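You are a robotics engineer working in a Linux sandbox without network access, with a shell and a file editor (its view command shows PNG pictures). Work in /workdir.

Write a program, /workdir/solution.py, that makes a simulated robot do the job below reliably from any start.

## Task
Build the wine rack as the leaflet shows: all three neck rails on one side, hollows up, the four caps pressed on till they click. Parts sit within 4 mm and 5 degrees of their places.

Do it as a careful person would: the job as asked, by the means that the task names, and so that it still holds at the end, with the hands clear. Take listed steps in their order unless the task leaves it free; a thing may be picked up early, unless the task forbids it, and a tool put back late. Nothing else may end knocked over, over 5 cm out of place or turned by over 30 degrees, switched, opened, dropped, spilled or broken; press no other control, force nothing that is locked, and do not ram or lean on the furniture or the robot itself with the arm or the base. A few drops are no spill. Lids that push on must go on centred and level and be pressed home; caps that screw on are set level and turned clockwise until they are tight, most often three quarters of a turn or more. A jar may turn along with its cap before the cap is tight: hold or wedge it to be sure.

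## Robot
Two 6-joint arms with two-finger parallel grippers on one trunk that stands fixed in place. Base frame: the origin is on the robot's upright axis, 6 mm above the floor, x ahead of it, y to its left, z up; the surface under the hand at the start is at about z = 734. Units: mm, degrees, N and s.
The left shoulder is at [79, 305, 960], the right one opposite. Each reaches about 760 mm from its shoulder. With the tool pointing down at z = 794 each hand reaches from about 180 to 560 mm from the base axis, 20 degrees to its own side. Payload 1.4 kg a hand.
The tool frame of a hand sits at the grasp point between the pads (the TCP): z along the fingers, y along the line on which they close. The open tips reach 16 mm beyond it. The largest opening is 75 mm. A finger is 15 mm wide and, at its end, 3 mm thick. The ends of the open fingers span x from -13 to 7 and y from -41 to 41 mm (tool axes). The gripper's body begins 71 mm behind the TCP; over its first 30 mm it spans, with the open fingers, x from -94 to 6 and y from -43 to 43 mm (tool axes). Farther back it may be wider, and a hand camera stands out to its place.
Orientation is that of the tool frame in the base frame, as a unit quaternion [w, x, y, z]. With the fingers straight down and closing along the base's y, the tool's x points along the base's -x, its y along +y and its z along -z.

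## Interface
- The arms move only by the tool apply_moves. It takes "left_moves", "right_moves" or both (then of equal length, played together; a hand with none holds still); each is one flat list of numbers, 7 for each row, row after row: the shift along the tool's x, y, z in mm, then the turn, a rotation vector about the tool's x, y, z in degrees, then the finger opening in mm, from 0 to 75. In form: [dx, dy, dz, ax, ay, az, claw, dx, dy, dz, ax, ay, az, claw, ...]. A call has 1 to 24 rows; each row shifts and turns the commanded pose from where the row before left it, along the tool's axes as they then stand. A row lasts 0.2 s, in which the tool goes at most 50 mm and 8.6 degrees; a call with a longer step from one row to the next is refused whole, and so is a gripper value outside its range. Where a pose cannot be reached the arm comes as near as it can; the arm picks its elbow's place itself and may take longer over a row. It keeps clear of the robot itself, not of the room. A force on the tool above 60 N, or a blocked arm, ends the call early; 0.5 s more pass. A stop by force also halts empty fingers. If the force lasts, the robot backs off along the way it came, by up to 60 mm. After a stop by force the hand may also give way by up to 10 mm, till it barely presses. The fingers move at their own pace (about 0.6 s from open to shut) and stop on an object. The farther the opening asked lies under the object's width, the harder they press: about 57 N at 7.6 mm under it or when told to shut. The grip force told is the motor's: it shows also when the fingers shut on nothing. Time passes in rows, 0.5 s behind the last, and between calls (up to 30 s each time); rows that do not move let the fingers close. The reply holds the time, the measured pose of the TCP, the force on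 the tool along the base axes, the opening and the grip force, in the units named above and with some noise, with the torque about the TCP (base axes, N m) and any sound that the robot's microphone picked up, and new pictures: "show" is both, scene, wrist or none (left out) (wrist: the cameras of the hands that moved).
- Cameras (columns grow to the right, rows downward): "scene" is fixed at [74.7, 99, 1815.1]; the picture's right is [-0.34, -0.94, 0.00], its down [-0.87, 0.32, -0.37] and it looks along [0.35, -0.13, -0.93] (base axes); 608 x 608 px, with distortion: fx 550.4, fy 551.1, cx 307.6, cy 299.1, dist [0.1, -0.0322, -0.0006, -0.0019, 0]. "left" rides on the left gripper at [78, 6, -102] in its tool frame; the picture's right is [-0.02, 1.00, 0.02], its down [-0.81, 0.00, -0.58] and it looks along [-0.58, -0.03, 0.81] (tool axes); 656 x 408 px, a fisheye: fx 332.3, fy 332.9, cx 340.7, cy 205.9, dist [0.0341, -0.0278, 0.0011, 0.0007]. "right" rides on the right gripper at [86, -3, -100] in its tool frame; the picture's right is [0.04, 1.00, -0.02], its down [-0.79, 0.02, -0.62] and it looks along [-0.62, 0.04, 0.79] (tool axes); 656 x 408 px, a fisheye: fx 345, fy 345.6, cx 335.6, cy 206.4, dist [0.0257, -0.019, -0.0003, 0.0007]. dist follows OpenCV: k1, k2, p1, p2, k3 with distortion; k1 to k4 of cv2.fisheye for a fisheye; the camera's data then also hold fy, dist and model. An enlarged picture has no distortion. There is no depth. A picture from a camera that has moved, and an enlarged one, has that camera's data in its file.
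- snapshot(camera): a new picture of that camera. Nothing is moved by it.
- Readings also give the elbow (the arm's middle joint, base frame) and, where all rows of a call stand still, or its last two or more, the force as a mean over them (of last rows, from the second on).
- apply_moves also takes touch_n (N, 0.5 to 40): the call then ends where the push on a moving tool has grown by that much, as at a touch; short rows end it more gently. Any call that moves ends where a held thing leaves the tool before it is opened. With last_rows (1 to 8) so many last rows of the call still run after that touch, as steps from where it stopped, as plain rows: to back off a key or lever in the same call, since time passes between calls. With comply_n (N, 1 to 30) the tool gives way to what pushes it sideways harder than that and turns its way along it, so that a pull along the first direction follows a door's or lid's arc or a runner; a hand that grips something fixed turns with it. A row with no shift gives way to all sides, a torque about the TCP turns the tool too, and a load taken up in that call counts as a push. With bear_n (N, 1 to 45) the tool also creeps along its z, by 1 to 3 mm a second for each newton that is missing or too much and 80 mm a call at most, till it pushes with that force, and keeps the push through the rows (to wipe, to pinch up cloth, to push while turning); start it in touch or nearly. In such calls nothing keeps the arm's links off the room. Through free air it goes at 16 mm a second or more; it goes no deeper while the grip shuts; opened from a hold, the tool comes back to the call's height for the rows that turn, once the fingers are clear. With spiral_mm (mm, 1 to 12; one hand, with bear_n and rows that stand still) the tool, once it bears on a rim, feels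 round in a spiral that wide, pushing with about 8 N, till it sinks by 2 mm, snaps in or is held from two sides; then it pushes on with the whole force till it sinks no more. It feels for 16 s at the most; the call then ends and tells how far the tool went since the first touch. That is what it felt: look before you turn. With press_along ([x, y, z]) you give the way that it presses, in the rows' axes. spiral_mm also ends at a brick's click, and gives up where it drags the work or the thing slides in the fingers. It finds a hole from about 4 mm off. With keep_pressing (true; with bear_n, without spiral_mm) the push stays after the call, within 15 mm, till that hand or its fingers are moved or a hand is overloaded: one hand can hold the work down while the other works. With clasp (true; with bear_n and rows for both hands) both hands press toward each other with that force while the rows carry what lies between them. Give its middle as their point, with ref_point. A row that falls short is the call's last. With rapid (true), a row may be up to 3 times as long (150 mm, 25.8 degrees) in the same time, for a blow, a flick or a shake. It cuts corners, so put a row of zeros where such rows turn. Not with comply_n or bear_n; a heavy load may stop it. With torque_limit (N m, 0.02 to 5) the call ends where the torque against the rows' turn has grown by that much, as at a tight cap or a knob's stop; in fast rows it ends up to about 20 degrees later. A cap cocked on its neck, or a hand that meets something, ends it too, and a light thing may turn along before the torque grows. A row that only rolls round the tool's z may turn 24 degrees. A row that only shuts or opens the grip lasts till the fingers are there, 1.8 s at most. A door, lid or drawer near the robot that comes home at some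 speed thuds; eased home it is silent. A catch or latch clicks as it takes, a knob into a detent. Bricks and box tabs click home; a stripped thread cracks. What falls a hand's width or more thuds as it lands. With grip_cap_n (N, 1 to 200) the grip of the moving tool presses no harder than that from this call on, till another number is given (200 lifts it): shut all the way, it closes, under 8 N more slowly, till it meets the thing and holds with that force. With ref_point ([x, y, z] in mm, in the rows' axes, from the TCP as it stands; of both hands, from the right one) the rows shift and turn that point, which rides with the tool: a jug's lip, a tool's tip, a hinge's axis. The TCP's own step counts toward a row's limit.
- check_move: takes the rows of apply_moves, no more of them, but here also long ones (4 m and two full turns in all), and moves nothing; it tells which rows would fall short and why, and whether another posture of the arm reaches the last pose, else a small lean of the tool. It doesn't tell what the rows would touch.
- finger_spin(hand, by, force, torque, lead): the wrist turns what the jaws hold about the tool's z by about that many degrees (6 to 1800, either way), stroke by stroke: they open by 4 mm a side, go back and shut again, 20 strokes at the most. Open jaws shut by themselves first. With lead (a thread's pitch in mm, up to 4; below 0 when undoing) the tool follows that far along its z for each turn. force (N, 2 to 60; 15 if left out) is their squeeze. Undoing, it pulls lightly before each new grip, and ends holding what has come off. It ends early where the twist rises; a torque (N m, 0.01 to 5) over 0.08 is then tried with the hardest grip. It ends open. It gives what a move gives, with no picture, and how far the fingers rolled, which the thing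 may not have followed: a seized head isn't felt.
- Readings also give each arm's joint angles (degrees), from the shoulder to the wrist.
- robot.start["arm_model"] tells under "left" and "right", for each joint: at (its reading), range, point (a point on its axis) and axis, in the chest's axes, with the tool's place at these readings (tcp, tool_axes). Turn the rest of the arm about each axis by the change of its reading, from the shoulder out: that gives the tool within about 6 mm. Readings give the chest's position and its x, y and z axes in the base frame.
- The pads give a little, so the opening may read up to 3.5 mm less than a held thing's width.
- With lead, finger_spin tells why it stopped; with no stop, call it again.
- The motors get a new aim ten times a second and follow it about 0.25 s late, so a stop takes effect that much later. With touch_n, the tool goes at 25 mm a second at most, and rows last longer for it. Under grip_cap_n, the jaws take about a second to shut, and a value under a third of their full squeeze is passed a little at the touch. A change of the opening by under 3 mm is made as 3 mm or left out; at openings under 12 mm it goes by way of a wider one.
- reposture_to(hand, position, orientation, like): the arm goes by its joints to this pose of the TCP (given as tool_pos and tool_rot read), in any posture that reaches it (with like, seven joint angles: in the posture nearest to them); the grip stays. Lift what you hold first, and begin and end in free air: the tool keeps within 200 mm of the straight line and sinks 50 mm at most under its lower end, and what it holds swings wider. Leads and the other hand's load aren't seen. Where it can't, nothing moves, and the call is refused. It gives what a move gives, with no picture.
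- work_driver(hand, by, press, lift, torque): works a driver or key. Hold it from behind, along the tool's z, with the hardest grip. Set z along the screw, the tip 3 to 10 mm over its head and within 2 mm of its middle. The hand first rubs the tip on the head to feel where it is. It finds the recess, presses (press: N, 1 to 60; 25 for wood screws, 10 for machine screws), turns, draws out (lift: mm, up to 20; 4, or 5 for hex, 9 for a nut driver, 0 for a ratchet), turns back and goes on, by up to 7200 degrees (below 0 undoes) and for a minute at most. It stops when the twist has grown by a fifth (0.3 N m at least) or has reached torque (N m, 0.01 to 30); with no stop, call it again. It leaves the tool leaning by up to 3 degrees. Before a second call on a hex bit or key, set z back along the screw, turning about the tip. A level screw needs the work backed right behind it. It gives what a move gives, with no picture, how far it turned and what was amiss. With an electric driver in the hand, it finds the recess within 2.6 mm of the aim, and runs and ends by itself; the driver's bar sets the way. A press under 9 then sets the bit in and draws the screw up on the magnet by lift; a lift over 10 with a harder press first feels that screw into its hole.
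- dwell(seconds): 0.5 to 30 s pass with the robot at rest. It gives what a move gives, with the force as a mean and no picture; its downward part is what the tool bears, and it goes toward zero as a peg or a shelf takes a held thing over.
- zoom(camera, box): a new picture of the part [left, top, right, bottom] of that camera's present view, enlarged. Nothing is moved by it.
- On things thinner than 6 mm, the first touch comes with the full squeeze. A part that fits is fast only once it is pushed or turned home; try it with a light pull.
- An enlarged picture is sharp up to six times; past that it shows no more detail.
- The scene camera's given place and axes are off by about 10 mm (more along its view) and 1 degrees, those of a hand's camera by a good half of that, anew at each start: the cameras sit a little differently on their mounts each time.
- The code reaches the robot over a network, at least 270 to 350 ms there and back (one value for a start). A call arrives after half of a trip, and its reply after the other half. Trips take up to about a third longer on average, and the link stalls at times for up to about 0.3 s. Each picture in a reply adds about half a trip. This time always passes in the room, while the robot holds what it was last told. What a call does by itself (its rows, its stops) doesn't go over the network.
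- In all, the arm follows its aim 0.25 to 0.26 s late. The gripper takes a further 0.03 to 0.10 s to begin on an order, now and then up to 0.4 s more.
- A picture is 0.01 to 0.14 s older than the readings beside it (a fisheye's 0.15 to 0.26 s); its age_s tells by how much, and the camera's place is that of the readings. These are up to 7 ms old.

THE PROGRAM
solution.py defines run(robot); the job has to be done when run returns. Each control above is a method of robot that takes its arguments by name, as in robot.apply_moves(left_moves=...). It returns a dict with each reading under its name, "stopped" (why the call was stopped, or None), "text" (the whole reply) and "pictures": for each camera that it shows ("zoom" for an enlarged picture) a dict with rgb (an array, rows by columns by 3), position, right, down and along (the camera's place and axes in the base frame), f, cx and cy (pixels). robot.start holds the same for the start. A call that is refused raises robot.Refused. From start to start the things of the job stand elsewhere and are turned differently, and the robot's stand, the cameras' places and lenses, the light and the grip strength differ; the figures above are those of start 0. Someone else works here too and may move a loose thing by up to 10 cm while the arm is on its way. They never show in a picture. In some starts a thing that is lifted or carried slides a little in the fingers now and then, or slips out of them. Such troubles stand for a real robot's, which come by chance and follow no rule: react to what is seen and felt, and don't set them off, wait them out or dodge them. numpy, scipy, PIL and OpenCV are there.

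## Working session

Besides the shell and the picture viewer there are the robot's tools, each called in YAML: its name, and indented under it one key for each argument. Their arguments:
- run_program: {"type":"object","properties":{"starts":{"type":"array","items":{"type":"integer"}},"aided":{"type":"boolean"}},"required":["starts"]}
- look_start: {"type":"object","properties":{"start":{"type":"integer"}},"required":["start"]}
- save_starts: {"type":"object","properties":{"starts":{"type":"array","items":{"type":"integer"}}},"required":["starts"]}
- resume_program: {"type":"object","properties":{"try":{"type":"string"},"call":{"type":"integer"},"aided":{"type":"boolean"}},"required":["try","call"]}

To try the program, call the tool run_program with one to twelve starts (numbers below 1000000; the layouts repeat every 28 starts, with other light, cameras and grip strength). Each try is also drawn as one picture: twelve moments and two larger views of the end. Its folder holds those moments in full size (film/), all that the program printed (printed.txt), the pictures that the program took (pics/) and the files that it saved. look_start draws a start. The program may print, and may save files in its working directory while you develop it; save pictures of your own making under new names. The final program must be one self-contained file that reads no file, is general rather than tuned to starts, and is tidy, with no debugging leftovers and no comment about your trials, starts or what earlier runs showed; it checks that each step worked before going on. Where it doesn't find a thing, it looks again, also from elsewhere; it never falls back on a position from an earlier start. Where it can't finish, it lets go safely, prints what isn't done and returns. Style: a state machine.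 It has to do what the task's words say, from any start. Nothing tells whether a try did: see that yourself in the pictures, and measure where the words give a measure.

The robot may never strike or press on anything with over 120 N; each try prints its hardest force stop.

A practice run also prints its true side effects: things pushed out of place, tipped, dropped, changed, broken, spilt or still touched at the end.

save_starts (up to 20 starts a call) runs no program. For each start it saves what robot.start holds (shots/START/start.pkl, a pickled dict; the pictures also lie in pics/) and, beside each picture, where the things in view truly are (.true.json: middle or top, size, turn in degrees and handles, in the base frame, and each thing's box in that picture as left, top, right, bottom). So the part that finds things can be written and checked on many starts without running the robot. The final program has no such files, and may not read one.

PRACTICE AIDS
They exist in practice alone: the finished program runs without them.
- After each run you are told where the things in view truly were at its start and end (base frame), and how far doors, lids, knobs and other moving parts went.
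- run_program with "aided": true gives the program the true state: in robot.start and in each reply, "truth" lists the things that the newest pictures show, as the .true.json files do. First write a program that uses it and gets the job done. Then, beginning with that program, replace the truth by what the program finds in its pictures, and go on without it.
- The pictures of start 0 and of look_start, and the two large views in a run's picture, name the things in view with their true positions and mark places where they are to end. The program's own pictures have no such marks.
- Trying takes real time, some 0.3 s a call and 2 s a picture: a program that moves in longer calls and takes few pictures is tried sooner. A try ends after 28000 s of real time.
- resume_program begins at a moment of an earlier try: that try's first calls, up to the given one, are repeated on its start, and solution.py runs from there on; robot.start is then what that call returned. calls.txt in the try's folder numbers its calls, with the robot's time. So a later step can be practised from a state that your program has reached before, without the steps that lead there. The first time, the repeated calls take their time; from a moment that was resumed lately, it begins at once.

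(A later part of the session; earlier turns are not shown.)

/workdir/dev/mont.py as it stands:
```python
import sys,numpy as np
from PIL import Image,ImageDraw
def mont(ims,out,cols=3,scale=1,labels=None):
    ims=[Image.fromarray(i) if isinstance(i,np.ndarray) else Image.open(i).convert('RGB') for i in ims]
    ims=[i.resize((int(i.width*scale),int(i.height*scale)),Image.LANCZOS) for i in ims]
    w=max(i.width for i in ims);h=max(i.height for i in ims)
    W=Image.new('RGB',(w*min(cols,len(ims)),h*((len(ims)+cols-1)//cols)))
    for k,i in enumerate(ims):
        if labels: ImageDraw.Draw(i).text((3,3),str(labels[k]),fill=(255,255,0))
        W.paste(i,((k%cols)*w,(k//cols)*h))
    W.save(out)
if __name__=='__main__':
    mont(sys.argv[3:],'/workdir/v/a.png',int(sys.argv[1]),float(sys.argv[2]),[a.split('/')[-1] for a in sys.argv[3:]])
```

```bash
cd /workdir && cat src/80_job.py
```

```text
# ---------------------------------------------------------------- the job

# Poses from which the left hand overlooks the table: x, y, z, yaw, tilt.
SURVEY = [(260, 330, 985, 0, 0), (250, 360, 985, 60, 0), (350, 350, 980, 70, 0), (400, 340, 970, 0, 3),
          (420, 150, 980, -25, 12), (280, 130, 985, -20, 0), (340, 150, 980, -90, 0), (300, 340, 980, -80, 0)]
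LOOKOUTS = {side: [tool_pose(*np.multiply(pose, (1, sign, 1, sign, 1))) for pose in SURVEY]
            for side, sign in SIDES.items()}
PARKED = {'left': tool_pose(178, 399, 1000, 40), 'right': tool_pose(110, -445, 1000, -70)}
MAX_TROUBLES = 12       # since the last part went in
HARDEST_PRESS = 50


def flat(pose, z):
    """The pose laid level at this height."""
    return shift(*pose[:2, 3], z) @ turn('z', heading(pose))


class Job:
    """The state machine. Each state is a method that does its step, checks it and gives the next state."""

    def __init__(self, robot):
        self.world = World({side: read_pose(robot.start, side) for side in SIDES})
        self.arms = Arms(robot, self.world)
        self.steps = leaflet()
        self.seats = sum(self.steps, [])
        self.planner = self.base = self.errand = None
        self.last_seen = np.zeros(3)
        self.troubles, self.rack_astray = 0, False

    def run(self, state):
        while state:
            try:
                state = state()
            except (Trouble, self.arms.robot.Refused) as trouble:
                print(f'Trouble: {trouble}.')
                self.troubles += 1
                if state == self.give_up:
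                    state = self.report
                else:
                    state = self.recover if self.troubles < MAX_TROUBLES and self.planner else self.give_up

    # ------------------------------------------------------------ helpers

    def look(self, side, part):
        """Takes a picture and fits the world to it. Tells whether the part and the rack show where they should."""
        view = self.arms.view(side)
        self.world.prepare(view)
        shares = self.world.track(view, [part, self.base])
        self.rack_astray = shares[1] < .5
        return shares[0] > .55

    def travel(self, side, goal, held=None):
        self.arms.follow(side, self.planner.way(side, goal, self.arms.gap(side), held))

    def park(self, side):
        if miss(self.world.readings[side], PARKED[side]) > 20:
            self.travel(side, self.world.hand_frame(side, PARKED[side])[0])

    def reach_for(self, side, part, grip):
        """Brings the open hand before a part. Tells whether it is still there."""
        self.arms.set_fingers(opening_for(part.kind, self.world.scale), side)
        self.travel(side, backed_off(self.world.pose(part) @ grip, 50, part.kind in BY_PEG))
        return self.look(side, part) > .55 - .05 * part.troubles

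    def straddle(self, side, part, grip):
        """Brings the fingers to either side of a part; leaning ones close in first, to stay off the table."""
        tool, lean = self.world.pose(part) @ grip, lean_of(grip)
        for distance, tolerance in ((50, 4), (30, 2), (5, 2)):
            self.arms.steer(side, backed_off(tool, distance, part.kind in BY_PEG), tolerance)
        if lean > 1:
            _, width, _, top = np.multiply(HOLDS[part.kind], self.world.scale)
            self.arms.set_fingers(width + 4 + top * lean / 100, side)
        self.arms.steer(side, tool)

    def goal(self):
        """The pose in which the errand leaves its part."""
        errand = self.errand
        return (self.planner.seat_pose(errand.seat) if errand.spot is None else errand.spot) @ errand.turn

    def over_goal(self, height):
        """The pose of the hand that holds the part so high over its goal."""
        return shift(z=height) @ self.goal() @ self.world.grip(self.errand.part)

    def height(self):
        return self.world.pose(self.errand.part)[2, 3] - self.goal()[2, 3]

    def holding(self):
        return self.arms.gap(self.errand.side) > .7 * HOLDS[self.errand.part.kind][1]

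    def lose(self, part):
        """Lets go of a part that is not where it should be, and forgets its place."""
        self.arms.set_fingers(opening_for(part.kind, self.world.scale), self.errand.side)
        self.last_seen = self.world.pose(part)[:3, 3]
        self.world.parts.remove(part)
        return self.choose

    # ------------------------------------------------------------ states

    def survey(self):
        arms, world, views = self.arms, self.world, []
        arms.send({'right': between(arms.command['right'], PARKED['right'], 40)})
        for side in SIDES:
            for pose in LOOKOUTS[side]:
                arms.send({side: between(arms.command[side], pose, 40)})
                views.append(arms.view(side))
            for pose in (LOOKOUTS[side][0], PARKED[side]):
                arms.send({side: between(arms.command[side], pose, 40)})
        readings = dict(world.readings)
        calibrate_cameras(world, views)
        self.base = find_base(world, views)
        if not self.base:
            raise Trouble('the base does not show')
        self.planner = Planner(world, find_parts(world, views), self.steps)
        for view in views:
            world.observe(view)
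        for side in SIDES:
            world.moved(side, readings[side])
        self.planner.plan_slide()
        return self.choose

    def choose(self):
        planner, self.errand = self.planner, None
        if not planner.open_seats():
            return self.finish
        if self.rack_astray or lacking(self.world, KIT):
            return self.search
        if planner.slide and not planner.slide.blockers:
            return self.slide_base
        self.errand = planner.clear_away(planner.slide.blockers[0]) if planner.slide else planner.next_errand()
        if not self.errand:
            raise Trouble('no part can be brought to its place')
        return self.reach

    def slide_base(self):
        arms, world, base, slide = self.arms, self.world, self.base, self.planner.slide
        self.park('right')
        for side in SIDES:
            if not self.reach_for(side, base, slide.grips[side]) or miss(world.pose(base), slide.sweep[0]) > 25:
                raise Trouble('the base is not where it was')
            self.straddle(side, base, slide.grips[side])
        arms.set_fingers(0, *SIDES)
        if min(map(arms.gap, SIDES)) < PEG_RADIUS:
            raise Trouble('the fingers missed a peg of the base')
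        poses = np.array(between(world.pose(base), flat(slide.sweep[-1], world.table), 8))
        arms.send({side: arms.reading_at(side, poses @ slide.grips[side]) for side in SIDES})
        arms.relax(*SIDES)
        arms.set_fingers(opening_for('base', world.scale), *SIDES)
        world.lay(base, poses[-1], 6 * ON_TABLE)
        self.planner.slide = None
        for side in SIDES:
            arms.move(side, shift(z=50) @ world.hand(side))
            self.look(side, base)
        self.park('right')
        return self.choose

    def reach(self):
        side, part = self.errand.side, self.errand.part
        planned = self.world.pose(part)
        self.park(OTHER[side])
        if not self.reach_for(side, part, self.errand.grip):
            return self.lose(part)
        return self.choose if self.rack_astray or norm((self.world.pose(part) - planned)[:3, 3]) > 8 else self.grasp

    def grasp(self):
        arms, world, side, part, grip = self.arms, self.world, self.errand.side, self.errand.part, self.errand.grip
        self.straddle(side, part, grip)
        arms.set_fingers(0, side)
        if not self.holding():
            raise Trouble(f'the fingers missed the {part.kind}')
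        down = world.hand(side)
        world.attach(part, side, inv(squared(part.kind, inv(world.pose(part)) @ down)))
        world.loosen(part, np.array([1, .3, 1, .5, 1, .5]) + lean_of(grip) / 10, down)
        arms.move(side, shift(z=HOVER) @ down, 6)
        if not self.look(side, part):
            arms.move(side, down, 3)
            return self.lose(part)
        if part.kind in BY_PEG:
            arms.move(side, shift(z=40) @ down, 6)
        return self.carry

    def carry(self):
        errand, planner = self.errand, self.planner
        self.travel(errand.side, self.over_goal(planner.seat_lift(errand.seat) if errand.spot is None else HOVER), errand.part)
        if not self.look(errand.side, errand.part) or self.rack_astray and errand.spot is None:
            raise Trouble(f'the {errand.part.kind} or the rack does not show where it should')
        return self.insert if errand.spot is None else self.set_down

    def set_down(self):
        side = self.errand.side
        self.arms.steer(side, self.over_goal(5))
        self.arms.move(side, self.over_goal(-1.5), 3)
        return self.release

    def insert(self):
        arms, world, side, part, seat = self.arms, self.world, self.errand.side, self.errand.part, self.errand.seat
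        top = seat.depth * world.scale
        arms.steer(side, self.over_goal(top + 7), 3)
        arms.steer(side, self.over_goal(top + 3), 1.5)
        if not self.look(side, part) or self.rack_astray:
            raise Trouble(f'the {seat.kind} does not show over its place')
        arms.steer(side, self.over_goal(top + 2))
        lag = inv(world.readings[side]) @ arms.command[side]
        for height in np.linspace(top - 7, -2, round(top / 12) + (seat.kind != 'cap')):
            goal = arms.reading_at(side, self.over_goal(height)) @ lag
            arms.send({side: between(arms.command[side], goal, 3)})
            if self.height() > min(height + 8, top - 3) and arms.force(side)[2] > 7:
                raise Trouble(f'the {seat.kind} does not go on')
        return self.press if seat.kind == 'cap' else self.release

    def press(self):
        arms, side = self.arms, self.errand.side
        clicks, eased = arms.clicks, arms.command[side]
        for _ in range(16):
            if arms.clicks == clicks and norm(arms.force(side)) < HARDEST_PRESS and self.height() > -25:
                arms.bear_down(side, 4)
        arms.send({side: between(arms.command[side], eased, 5)})
        if arms.clicks == clicks:
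            raise Trouble('the cap did not click')
        return self.release

    def release(self):
        arms, world, side, part, seat = self.arms, self.world, self.errand.side, self.errand.part, self.errand.seat
        seated = self.errand.spot is None
        if seated and not (self.look(side, part) and norm((world.pose(part) - self.goal())[:3, 3]) < 3.5) and part.kind != 'cap':
            raise Trouble(f'the {part.kind} is not in its place')
        arms.relax(side)
        arms.set_fingers(max(arms.gap(side) + 8, opening_for(part.kind, world.scale)), side)
        if seated:
            world.attach(part, self.base, seat.anchor @ self.errand.turn)
            world.loosen(part, (.3, .3, 1, .2, .2, .1))
        else:
            world.lay(part, flat(world.pose(part), world.table), 2 * ON_TABLE)
        arms.move(side, backed_off(world.hand(side), 25, seated or part.kind in BY_PEG))
        if not self.look(side, part):
            return self.lose(part)
        if seated:
            seat.part, self.troubles = part, 0
        elif self.planner.slide:
            self.planner.slide.blockers.pop(0)
        return self.choose

    def recover(self):
        arms, world, errand = self.arms, self.world, self.errand
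        arms.relax(*SIDES)
        if not errand:
            for side in SIDES:
                if arms.opening[side] == 0:
                    arms.set_fingers(opening_for('base', world.scale), side)
                    self.rack_astray = True
            if not any(seat.part for seat in self.seats):
                self.planner.plan_slide()
            return self.choose
        side, part = errand.side, errand.part
        part.troubles += 1
        if part.holder == side and self.holding():
            if norm((world.pose(part) - self.goal())[:2, 3]) < 15 and errand.spot is None:
                arms.move(side, shift(z=self.planner.seat_lift(errand.seat) - self.height()) @ world.hand(side), 4)
            self.look(side, part)
            if part.troubles % 3 == 0:
                self.errand = self.planner.detour(part, errand.seat) or errand
            return self.carry
        return self.lose(part) if arms.opening[side] == 0 or part.holder != 'table' else self.choose

    def search(self):
        """Looks for the parts that are lacking, first from above where one was last seen."""
        world, views = self.world, []
        lookouts = [(side, pose) for side in SIDES for pose in LOOKOUTS[side]]
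        if self.rack_astray:
            self.troubles += 20
            raise Trouble('the rack is astray')
        for side, pose in sorted(lookouts, key=lambda lookout: norm((carry(lookout[1], (-100, 0, 240)) - self.last_seen)[:2]))[:6]:
            try:
                self.park(OTHER[side])
                self.travel(side, pose)
            except Trouble:
                continue
            self.arms.set_fingers(75, side)
            views.append(self.arms.view(side))
            world.prepare(views[-1])
            world.observe(views[-1])
            if len(views) > 1:
                find_parts(world, views, self.planner.room)
            if not lacking(world, KIT):
                if self.planner.slide:
                    self.planner.plan_slide()
                return self.choose
        self.troubles += 20
        raise Trouble('a part is not to be seen')

    def finish(self):
        for side in SIDES:
            self.park(side)
        return self.report

    def give_up(self):
        return self.report

    def report(self):
        empty = Counter(seat.kind for seat in self.seats if not seat.part)
        print('Not fitted: ' + ', '.join(f'{n} x {kind}' for kind, n in empty.items()) if empty else 'The rack is built.')


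def run(robot):
    job = Job(robot)
    job.run(job.survey)
```

```bash
cd /workdir && sed -n 108,150p src/60_plan.py; cat dev/debug_tail.py dev/build.py dev/ed.py
```

```text
        self.world, self.room, self.steps = world, room, steps
        self.seats, self.slide = sum(steps, []), None

    def body(self, side, q, gap):
        """The middles and radii of balls that fill an arm at the postures q: as it truly is, and as it reads."""
        balls = {6: hand_balls(gap, self.world.mount(side)), **ARM_BALLS}
        points = [np.concatenate([carry(links[k], np.array(own)[:, :3]) for k, own in balls.items()], 1)
                  for links in (self.world.links(side, q), links_at(side, q))]
        return np.array(points), np.concatenate(list(balls.values()))[:, 3]

    @staticmethod
    def apart(one, other):
        """The gap between two arms' bodies, judged by their large balls and their fingertips."""
        (a, r), (b, s) = ((points[..., (radii > 15) | (radii < 2), :], radii[(radii > 15) | (radii < 2)])
                          for points, radii in (one, other))
        squares = (a ** 2).sum(3)[..., None] + (b ** 2).sum(3)[..., None, :] - 2 * a @ np.swapaxes(b, 2, 3)
        return (np.sqrt(squares) - r[:, None] - s).min((0, 2, 3))

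    def clearance(self, side, postures, gap, things, held=None):
        """For each posture: the least room round the arm. Fingertips may come close to the table."""
        world, room, other = self.world, self.room, OTHER[side]
        other = self.body(other, joints_for(other, world.readings[other])[None], 40)
        load = part_balls(held.kind, world.scale) if held else np.zeros((0, 4))
        hold = inv(world.grip(held)) if held else np.eye(4)

        def from_trunk(points, radii):
            pedestals = np.min([pedestal.distance(points) for pedestal in PEDESTALS], 0) + NEVER * (radii > 40)
            return np.minimum(SHELF.distance(points - SHELF_PLACE), pedestals)

        def least_room(q):
            (points, as_read), radii = body = self.body(side, q, gap)
            allowed = np.minimum((from_trunk(as_read, radii) - radii).min(1) - 10, self.apart(body, other) - 22)
            points = np.concatenate([points, carry(world.links(side, q)[6] @ hold, load[:, :3])], 1)
            radii, height = np.r_[radii, load[:, 3]], points[..., 2] - world.table
            distance = np.min([world.distance(points, things), from_trunk(points, radii), on_map(room.wall, points),
                               height + 12 * (radii < 4), np.maximum(on_map(room.holder, points), height - 35),
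                               on_map(room.tall, points) + np.minimum(.2 * height, 25)], 0)
            return np.minimum((distance - radii).min(1), allowed)

        return in_batches(least_room, postures, 400)

    def strain(self, side, tools, lift):
        """The joints at each tool pose and on the way up or back from it, and the cost of nearing their limits."""
# ================= DEBUG TAIL (not part of the final program)
import pickle as _pk, zlib as _zl, time as _tm, traceback as _tb, os as _os
RESUME = None
STOP = None
np.set_printoptions(suppress=True, precision=1, linewidth=200, floatmode='fixed')
_D = dict(n=0, job=None, rec=[], t0=_tm.time(), save=True)
_real_run = run
def _f(v): return '[' + ' '.join(f'{x:.1f}' for x in v) + ']'
class _Rec:
    def __init__(s, robot): s.robot, s.start, s.Refused = robot, robot.start, robot.Refused
    def __getattr__(s, name):
        def call(**kw):
            try: r = getattr(s.robot, name)(**kw)
            finally: _D['n'] += 1
            _D['rec'].append((_D['n'], name, kw, {**r, 'pictures': {k: {a: b for a, b in p.items() if a != 'rgb'} for k, p in r.get('pictures', {}).items()}}))
            odd = [l for l in r['text'].split('\n') if not l.startswith(('clock', 'left_', 'right_', 'chest', 'left joints', 'right joints', 'picture')) and 'pics/' not in l]
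            j = _D['job']; msg = ''
            for side in SIDES:
                if side + '_moves' in kw:
                    w = j.world; old = w.readings[side]; w.readings[side] = read_pose(r, side)
                    msg += f" {side[0]}{len(kw[side + '_moves']) // 7} gap{r[side + '_finger_gap']} F{_f(r.get(side + '_mean force', r[side + '_force']))}"
                    try:
                        e = j.errand
                        if e and e.side == side and e.part in w.parts:
                            if e.part.holder == side: msg += ' goal' + _f(untwist(inv(j.goal()) @ w.pose(e.part)))
                            elif e.part.holder == 'table': msg += ' grip' + _f(untwist(inv(w.pose(e.part) @ e.grip) @ w.hand(side)))
                    except Exception as ex: msg += repr(ex)
                    w.readings[side] = old
            print(f"  {_D['n']}{msg}", *odd, r['stopped'] or '')
            return r
        return call
_observe = World.observe
def _obs(w, view, *a, **k):
    j = _D['job']; hand = lambda: w.hand_frame(view.side, view.reading)[0]
    watch = [p for p in ([j.base] + ([j.errand.part] if j.errand else [])) if p in w.parts] if j and j.planner else []
    before = [inv(hand()) @ w.pose(p) for p in watch]
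    A = _observe(w, view, *a, **k)
    if watch: print('    see', *(f"{p.kind}({A[p][0]:.0f},{A[p][1]:.2f}){_f(untwist(inv(b) @ inv(hand()) @ w.pose(p)))}" for p, b in zip(watch, before)),
                    'low:', *(f'{p.kind[0]}{w.parts.index(p)}({l:.0f},{s:.2f})' for p, (l, s) in A.items() if l > 60 and s < .5), f's{w.scale:.4f}')
    return A
World.observe = _obs
def _dump(job, name):
    robot, reply = job.arms.robot, job.arms.reply
    job.arms.robot, job.arms.reply = None, {**reply, 'pictures': {}}
    room = job.planner.room
    if not _os.path.exists('room.pkl'): open('room.pkl', 'wb').write(_zl.compress(_pk.dumps(room.__dict__)))
    job.planner.room = None
    class P(_pk.Pickler):
        def persistent_id(s, o): return o.__name__ if isinstance(o, type) and globals().get(o.__name__) is o and o.__module__ == Job.__module__ else None
    with open(f"ck{_D['n']:04d}_{name}.pkl", 'wb') as f: P(f).dump(job.__dict__)
    job.arms.robot, job.arms.reply, job.planner.room = robot, reply, room
def _load(path):
    class U(_pk.Unpickler):
        def persistent_load(s, name): return globals()[name]
    job = Job.__new__(Job); job.__dict__ = U(open(path, 'rb')).load()
    job.planner.room = Room.__new__(Room); job.planner.room.__dict__ = _pk.loads(_zl.decompress(open(_os.path.dirname(path) + '/room.pkl', 'rb').read()))
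    return job
class _Stop(BaseException): pass
def _state(name):
    f = getattr(Job, name)
    def g(job, *a):
        _D['job'] = job; e = job.errand; done = sum(bool(s.part) for s in job.seats)
        info = f"{e.side} {e.part.kind} cost {e.cost:.0f} tilt {np.degrees(np.arcsin(-e.grip[2, 0])):.0f} lean {np.degrees(np.arcsin(e.grip[2, 1])):.0f} at {_f(e.grip[:3, 3])} from {_f(job.world.pose(e.part)[:3, 3])} to {'seat' if e.spot is None else 'spot'} {_f(job.goal()[:3, 3])}" if e and name == 'reach' else ''
        print(f"{name.upper()} #{_D['n']} done {done} t{_tm.time() - _D['t0']:.0f} {info}", *a, flush=True)
        if _D['save'] and job.planner and name in ('choose', 'grasp', 'insert', 'press', 'search', 'recover', 'set_down', 'inspect', 'finish'): _dump(job, name)
        if STOP and STOP(job, name, done): raise _Stop
        try: return f(job, *a)
        except Trouble as t:
            print('TROUBLE', t, [x.name for x in _tb.extract_tb(t.__traceback__)][1:]); raise
    setattr(Job, name, g)
_names = list(Job.__dict__)
for _n in _names[_names.index('survey'):]:
    if not _n.startswith('_'): _state(_n)
def run(robot):
    robot = _Rec(robot)
    try:
        if RESUME:
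            job = _D['job'] = _load(RESUME); fresh = Job(robot)
            for a, b in ((job, fresh), (job.arms, fresh.arms), (job.world, fresh.world)): a.__dict__ = {**b.__dict__, **a.__dict__}
            job.arms.robot = robot; _D['n'] = int(RESUME.split('/ck')[1][:4])
            job.run(getattr(job, RESUME.split('/ck')[1][5:-4]))
        else: _real_run(robot)
    except _Stop: print('STOPPED')
    except Exception: print('CRASH', _tb.format_exc())
    if _D['save']:
        _pk.dump(({**robot.start, 'pictures': {}}, _D['rec']), open('rec.pkl', 'wb'))
        print(f"END t{_tm.time() - _D['t0']:.0f} cpu{_tm.process_time():.0f}" + '\n' * 3000)
"""build.py            -> dev/sol.py only
build.py final      -> solution.py
build.py dbg [RESUME=path] [STOP=expr of job,name,done]"""
import glob,sys
src='\n\n'.join(open(f).read().strip('\n')+'\n' for f in sorted(glob.glob('/workdir/src/*.py')))
tail=open('/workdir/dev/debug_tail.py').read()
open('/workdir/dev/sol.py','w').write(src)
open('/workdir/dev/soldbg.py','w').write(src+'\n\n'+tail)
for a in sys.argv[2:]:
    k,v=a.split('=',1)
    if k=='RESUME': tail=tail.replace('RESUME = None',f"RESUME = '/workdir/runs/{v}'")
    if k=='STOP': tail=tail.replace('STOP = None',f'STOP = lambda job, name, done: {v}')
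    if k=='EXTRA': src+='\n\n'+open(v).read()
if len(sys.argv)>1: open('/workdir/solution.py','w').write(src if sys.argv[1]=='final' else src+'\n\n'+tail)
import glob
def sub(old,new,count=1):
    hits=[f for f in sorted(glob.glob('/workdir/src/*.py')) if old in open(f).read()]
    assert len(hits)==1 and (count==0 or open(hits[0]).read().count(old)==count),(hits,old[:70])
    s=open(hits[0]).read();open(hits[0],'w').write(s.replace(old,new))
def block(start,end,new):
    """replace from `start` up to (not including) `end`; end=None -> end of file"""
    hits=[f for f in sorted(glob.glob('/workdir/src/*.py')) if start in open(f).read()]
    assert len(hits)==1,(hits,start)
    s=open(hits[0]).read();assert s.count(start)==1,start
    i=s.index(start);j=len(s) if end is None else s.index(end,i+len(start))
    open(hits[0],'w').write(s[:i]+new+s[j:])
```

```bash
cd /workdir && cat dev/tools.py dev/t12.py dev/t14.py dev/rt.py; ls dev runs; free -m; df -h . | tail -1
```

```text
import os
os.environ['OMP_NUM_THREADS']=os.environ['OPENBLAS_NUM_THREADS']='1'
from sol import *
import pickle,json,time,sys
from mont import mont
np.set_printoptions(suppress=True,precision=2,linewidth=200)
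KIND={'wine rack base':'base','rack upright':'upright'}
def truth(n):
    T={}
    for c in ['scene','left','right']:
        for t in json.load(open(f'/workdir/shots/{n%28}/pics/000_{c}.true.json'))['things']: T[(t['name'],tuple(t['centre']))]=t
    T=list(T.values())
    s=np.mean([t['size'][0]/SHAPES[KIND.get(t['name'],t['name'])].size[0] for t in T if 'upr' not in t['name']])
    return [(KIND.get(t['name'],t['name']),shift(*t['centre'][:2],t['foot_top_z'][0])@turn('z',t['yaw'])) for t in T],s
def drawo(rgb,uv,d,z=1.5,gamma=.7):
    im=cv2.resize((255*(rgb/255.)**gamma).astype(np.uint8),None,fx=z,fy=z,interpolation=cv2.INTER_CUBIC)
    for u,t in zip(uv,d):
        a,b=((u-t*.7+.5)*z-.5)*16,((u+t*.7+.5)*z-.5)*16
        cv2.line(im,tuple(a.astype(int)),tuple(b.astype(int)),(0,255,255),1,cv2.LINE_AA,4)
    return im
def draw(w,v,z=1.5):
    o=w.outline(v);return drawo(v.rgb,o.uv,o.direction,z)
def load(path):
    st,D=pickle.load(open(f'/workdir/runs/{path}/data.pkl','rb'))
    return st,[View(d[0],d[1]['pictures'][d[0]],d[1]) for d in D if d[0] in d[1]['pictures']]
COL={'base':(200,160,60),'neck rail':(255,120,120),'bottle rail':(255,200,120),'upright':(255,255,255),'side tie':(120,200,255),'cap':(255,0,255)}
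def topdown(w,room,ghosts=(),z=1.6,pts=None):
    im=(np.dstack([(room.tall<0)*.5,(room.rim>0)*.25,(room.holder<0)*.7])*255).astype(np.uint8)
    im=cv2.resize(im,None,fx=z,fy=z,interpolation=cv2.INTER_NEAREST)
    P=lambda p:(((np.asarray(p)[...,:2]-MAP[0,0])/CELL+.5)*z)[...,::-1].round().astype(np.int32)
    for things,g in(([(p.kind,w.pose(p)) for p in w.parts],0),(ghosts,1)):
        for k,T in things:
            b=carry(T,SHAPES[k].box*w.scale)[[0,2,6,4]]
            cv2.polylines(im,[P(b)],True,(0,255,0) if g else COL[k],1)
    cv2.polylines(im,[P([(60,-458),(156,-458),(156,458),(60,458)])],False,(128,128,128))
    if pts is not None:
        for p in P(pts): cv2.circle(im,tuple(map(int,p)),1,(255,255,0),-1)
    return np.ascontiguousarray(im[:int(250*z),int(30*z):int(490*z)][::-1,::-1])
from tools import *
import glob,copy
ims=[]
for p in (sorted(glob.glob('/workdir/runs/009*'))+[f'008_start{n}' for n in (12,14,17,19,23,26)])[int(sys.argv[1])::2]:
    n=int(p.split('start')[1]);st,V=load(p.split('/')[-1]);P,s=truth(n);B=[T for k,T in P if k=='base'][0]
    t=time.time()
    w=World({h:read_pose(st,h) for h in SIDES})
    calibrate_cameras(w,[v for v in V if v.gap>70])
    for v in V: w.prepare(v)
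    base=find_base(w,V);t1=time.time()-t
    room=find_parts(w,V)
    A=[w.observe(v) for v in V]
    G=min((B@turn('z',a)@inv(w.pose(base)) for a in(0,180)),key=lambda T:abs(heading(T)))
    print(n%28,round(t1),round(time.time()-t),len(w.parts),round(w.scale-s,3),round(w.table-B[2,3],1),untwist(G),np.round(max(min([norm((G@w.pose(q))[:2,3]-Q[:2,3]) for kk,Q in P if kk==q.kind and kk!='side tie'] or [0]) for q in w.parts),1),flush=True)
    pickle.dump((w,room),open(f'world{n%28}.pkl','wb'))
from tools import *
def tiltof(g): return round(np.degrees(np.arcsin(np.clip(-g[2,0],-1,1)))),round(np.degrees(np.arcsin(g[2,1]))),round(g[0,3])
for n in map(int,sys.argv[1:]):
  try:
    w,room=pickle.load(open(f'world{n}.pkl','rb'));pl=Planner(w,room,leaflet());t=time.time();log=[]
    for h in SIDES: w.moved(h,PARKED[h])
    def sethand(h,T): w.readings[h]=links_at(h,w.joints(h,T))[6]
    def do(e):
        k=e.part.kind;T=w.pose(e.part)@e.grip;o=opening_for(k,w.scale);lift=pl.seat_lift(e.seat) if e.spot is None else 12
        log.append(f"{'' if e.spot is None else '~'}{k[0]}{e.side[0].upper()}{e.cost:.0f}:{str(tiltof(e.grip)[0])+'*'*int(abs(e.grip[0,3])>20) if e.spot is None else tiltof(e.grip)}")
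        g=squared(k,e.grip)
        a=pl.way(e.side,backed_off(T,50,k in BY_PEG),o);sethand(e.side,shift(z=40 if k=='upright' else 12)@T);w.attach(e.part,e.side,inv(g))
        goal=(pl.seat_pose(e.seat) if e.spot is None else e.spot)@e.turn
        b=pl.way(e.side,shift(z=lift)@goal@g,o-15,e.part);sethand(e.side,goal@g)
        if e.spot is None: w.attach(e.part,w.parts[0],e.seat.anchor@e.turn);e.seat.part=e.part
        else: w.lay(e.part,goal,0)
        pl.way(e.side,w.hand_frame(e.side,PARKED[e.side])[0],o);w.readings[e.side]=PARKED[e.side]
    pl.plan_slide();m=pl.slide;B=w.pose(w.parts[0]);log.append(f'{time.time()-t:.0f}s')
    if m:
        log.append(f'move {B[:2,3].round()} {heading(B)%180:.0f} -> {m.sweep[-1][:2,3].round()} {heading(m.sweep[-1])%180:.0f}');B=m.sweep[-1]
        for p in m.blockers: do(pl.clear_away(p))
        w.lay(w.parts[0],B,0);pl.slide=None
    log.append('|')
    while not all(s.part for s in pl.seats):
        do(pl.next_errand())
        if len(log)>45: raise Trouble('loop')
    print(n,round(time.time()-t),' '.join(log),flush=True)
  except Exception as ex:
    import traceback
    pickle.dump(pl,open(f'/tmp/fail{n}.pkl','wb'))
    print(n,' '.join(log),'EXC',repr(ex),[f.lineno for f in traceback.extract_tb(ex.__traceback__)],flush=True)
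# tools for runs made with the debug tail
from tools import *
import glob,soldbg,sol
from PIL import Image
np.set_printoptions(suppress=True,precision=2,linewidth=200,floatmode='maxprec')
def rec(run):
    st,R=pickle.load(open(f'/workdir/runs/{run}/rec.pkl','rb'));return {r[0]:r for r in R}
def ck(run,n):
    f=[f for f in sorted(glob.glob(f'/workdir/runs/{run}/ck*.pkl')) if int(f.split('/ck')[1][:4])<=n][-1]
    class U(pickle.Unpickler):
        def persistent_load(s,name): return getattr(sol,name)
    job=Job.__new__(Job);job.__dict__=U(open(f,'rb')).load()
    job.planner.room=Room.__new__(Room);job.planner.room.__dict__=pickle.loads(soldbg._zl.decompress(open(f'/workdir/runs/{run}/room.pkl','rb').read()))
    return job
def getview(run,R,n,off=0):
    r=R[n][3];side=list(r['pictures'])[0]
    fs=sorted(glob.glob(f'/workdir/runs/{run}/pics/*.png'),key=lambda f:int(f.split('/')[-1].split('_')[0]));ks=[k for k in R if R[k][3]['pictures']]
    f=fs[ks.index(n)-len(ks)];assert side in f
    return View(side,{**r['pictures'][side],'rgb':np.array(Image.open(f).convert('RGB'))},r)
def show(run,ns,z=1.2,cols=2,off=0):
    R=rec(run);ims=[]
    for n in ns:
        n,c=n if isinstance(n,tuple) else (n,n)
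        w=ck(run,c).world;v=getview(run,R,n,off);w.readings[v.side]=v.reading;w.prepare(v);ims.append(draw(w,v,z))
    mont(ims,'/workdir/v/a.png',cols,1,ns)
dev:
V005.pkl
V005b.pkl
ba0.py
build.py
cal1.pkl
cal12.pkl
cal17.pkl
cal8.pkl
debug_tail.py
ed.py
fit0.py
head2.py
kin.py
mont.py
parts1.pkl
parts12.pkl
parts17.pkl
parts8.pkl
probe_arm.py
probe_col.py
probe_head.py
rt.py
sol.py
soldbg.py
t1.py
t10.py
t11.py
t12.py
t13.py
t14.py
t15.py
t16.py
t17.py
t18.py
t19.py
t2.py
t20.py
t21.py
t22.py
t23.py
t24.py
t24b.py
t24c.py
t25.py
t26.py
t27.py
t28.py
t29.py
t3.py
t30.py
t31.py
t4.py
t5.py
t6.py
t7.py
t8.py
t9.py
tools.py
world0.pkl
world1.pkl
world12.pkl
world14.pkl
world17.pkl
world19.pkl
world2.pkl
world23.pkl
world26.pkl
world3.pkl
world4.pkl
world5.pkl
world6.pkl
world7.pkl
world8.pkl
world9.pkl
x1.py
x2.py

runs:
003_start16
005_start16
006_start16
007_start1
007_start12
007_start17
007_start8
008_start0
008_start1
008_start12
008_start14
008_start17
008_start19
008_start2
008_start23
008_start26
008_start7
009_start28
009_start29
009_start30
009_start31
009_start32
009_start33
009_start34
009_start35
009_start36
009_start37
010_start1
010_start17
010_start3
011_start1
012_start0
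012_start14
012_start17
012_start19
012_start23
012_start26
012_start3
012_start6
012_start7
012_start8
013_start0
013_start1
013_start2
014_start0
015_start0
015_start2
016_start0
016_start2
017_start12
017_start4
017_start9
018_start9
019_start9
020_start9
021_start9
022_start9
023_start9
               total        used        free      shared  buff/cache   available
Mem:            3984         330        3465          13         411        3653
Swap:              0           0           0
/dev/vda        252G  3.7G   78G   5% /
```

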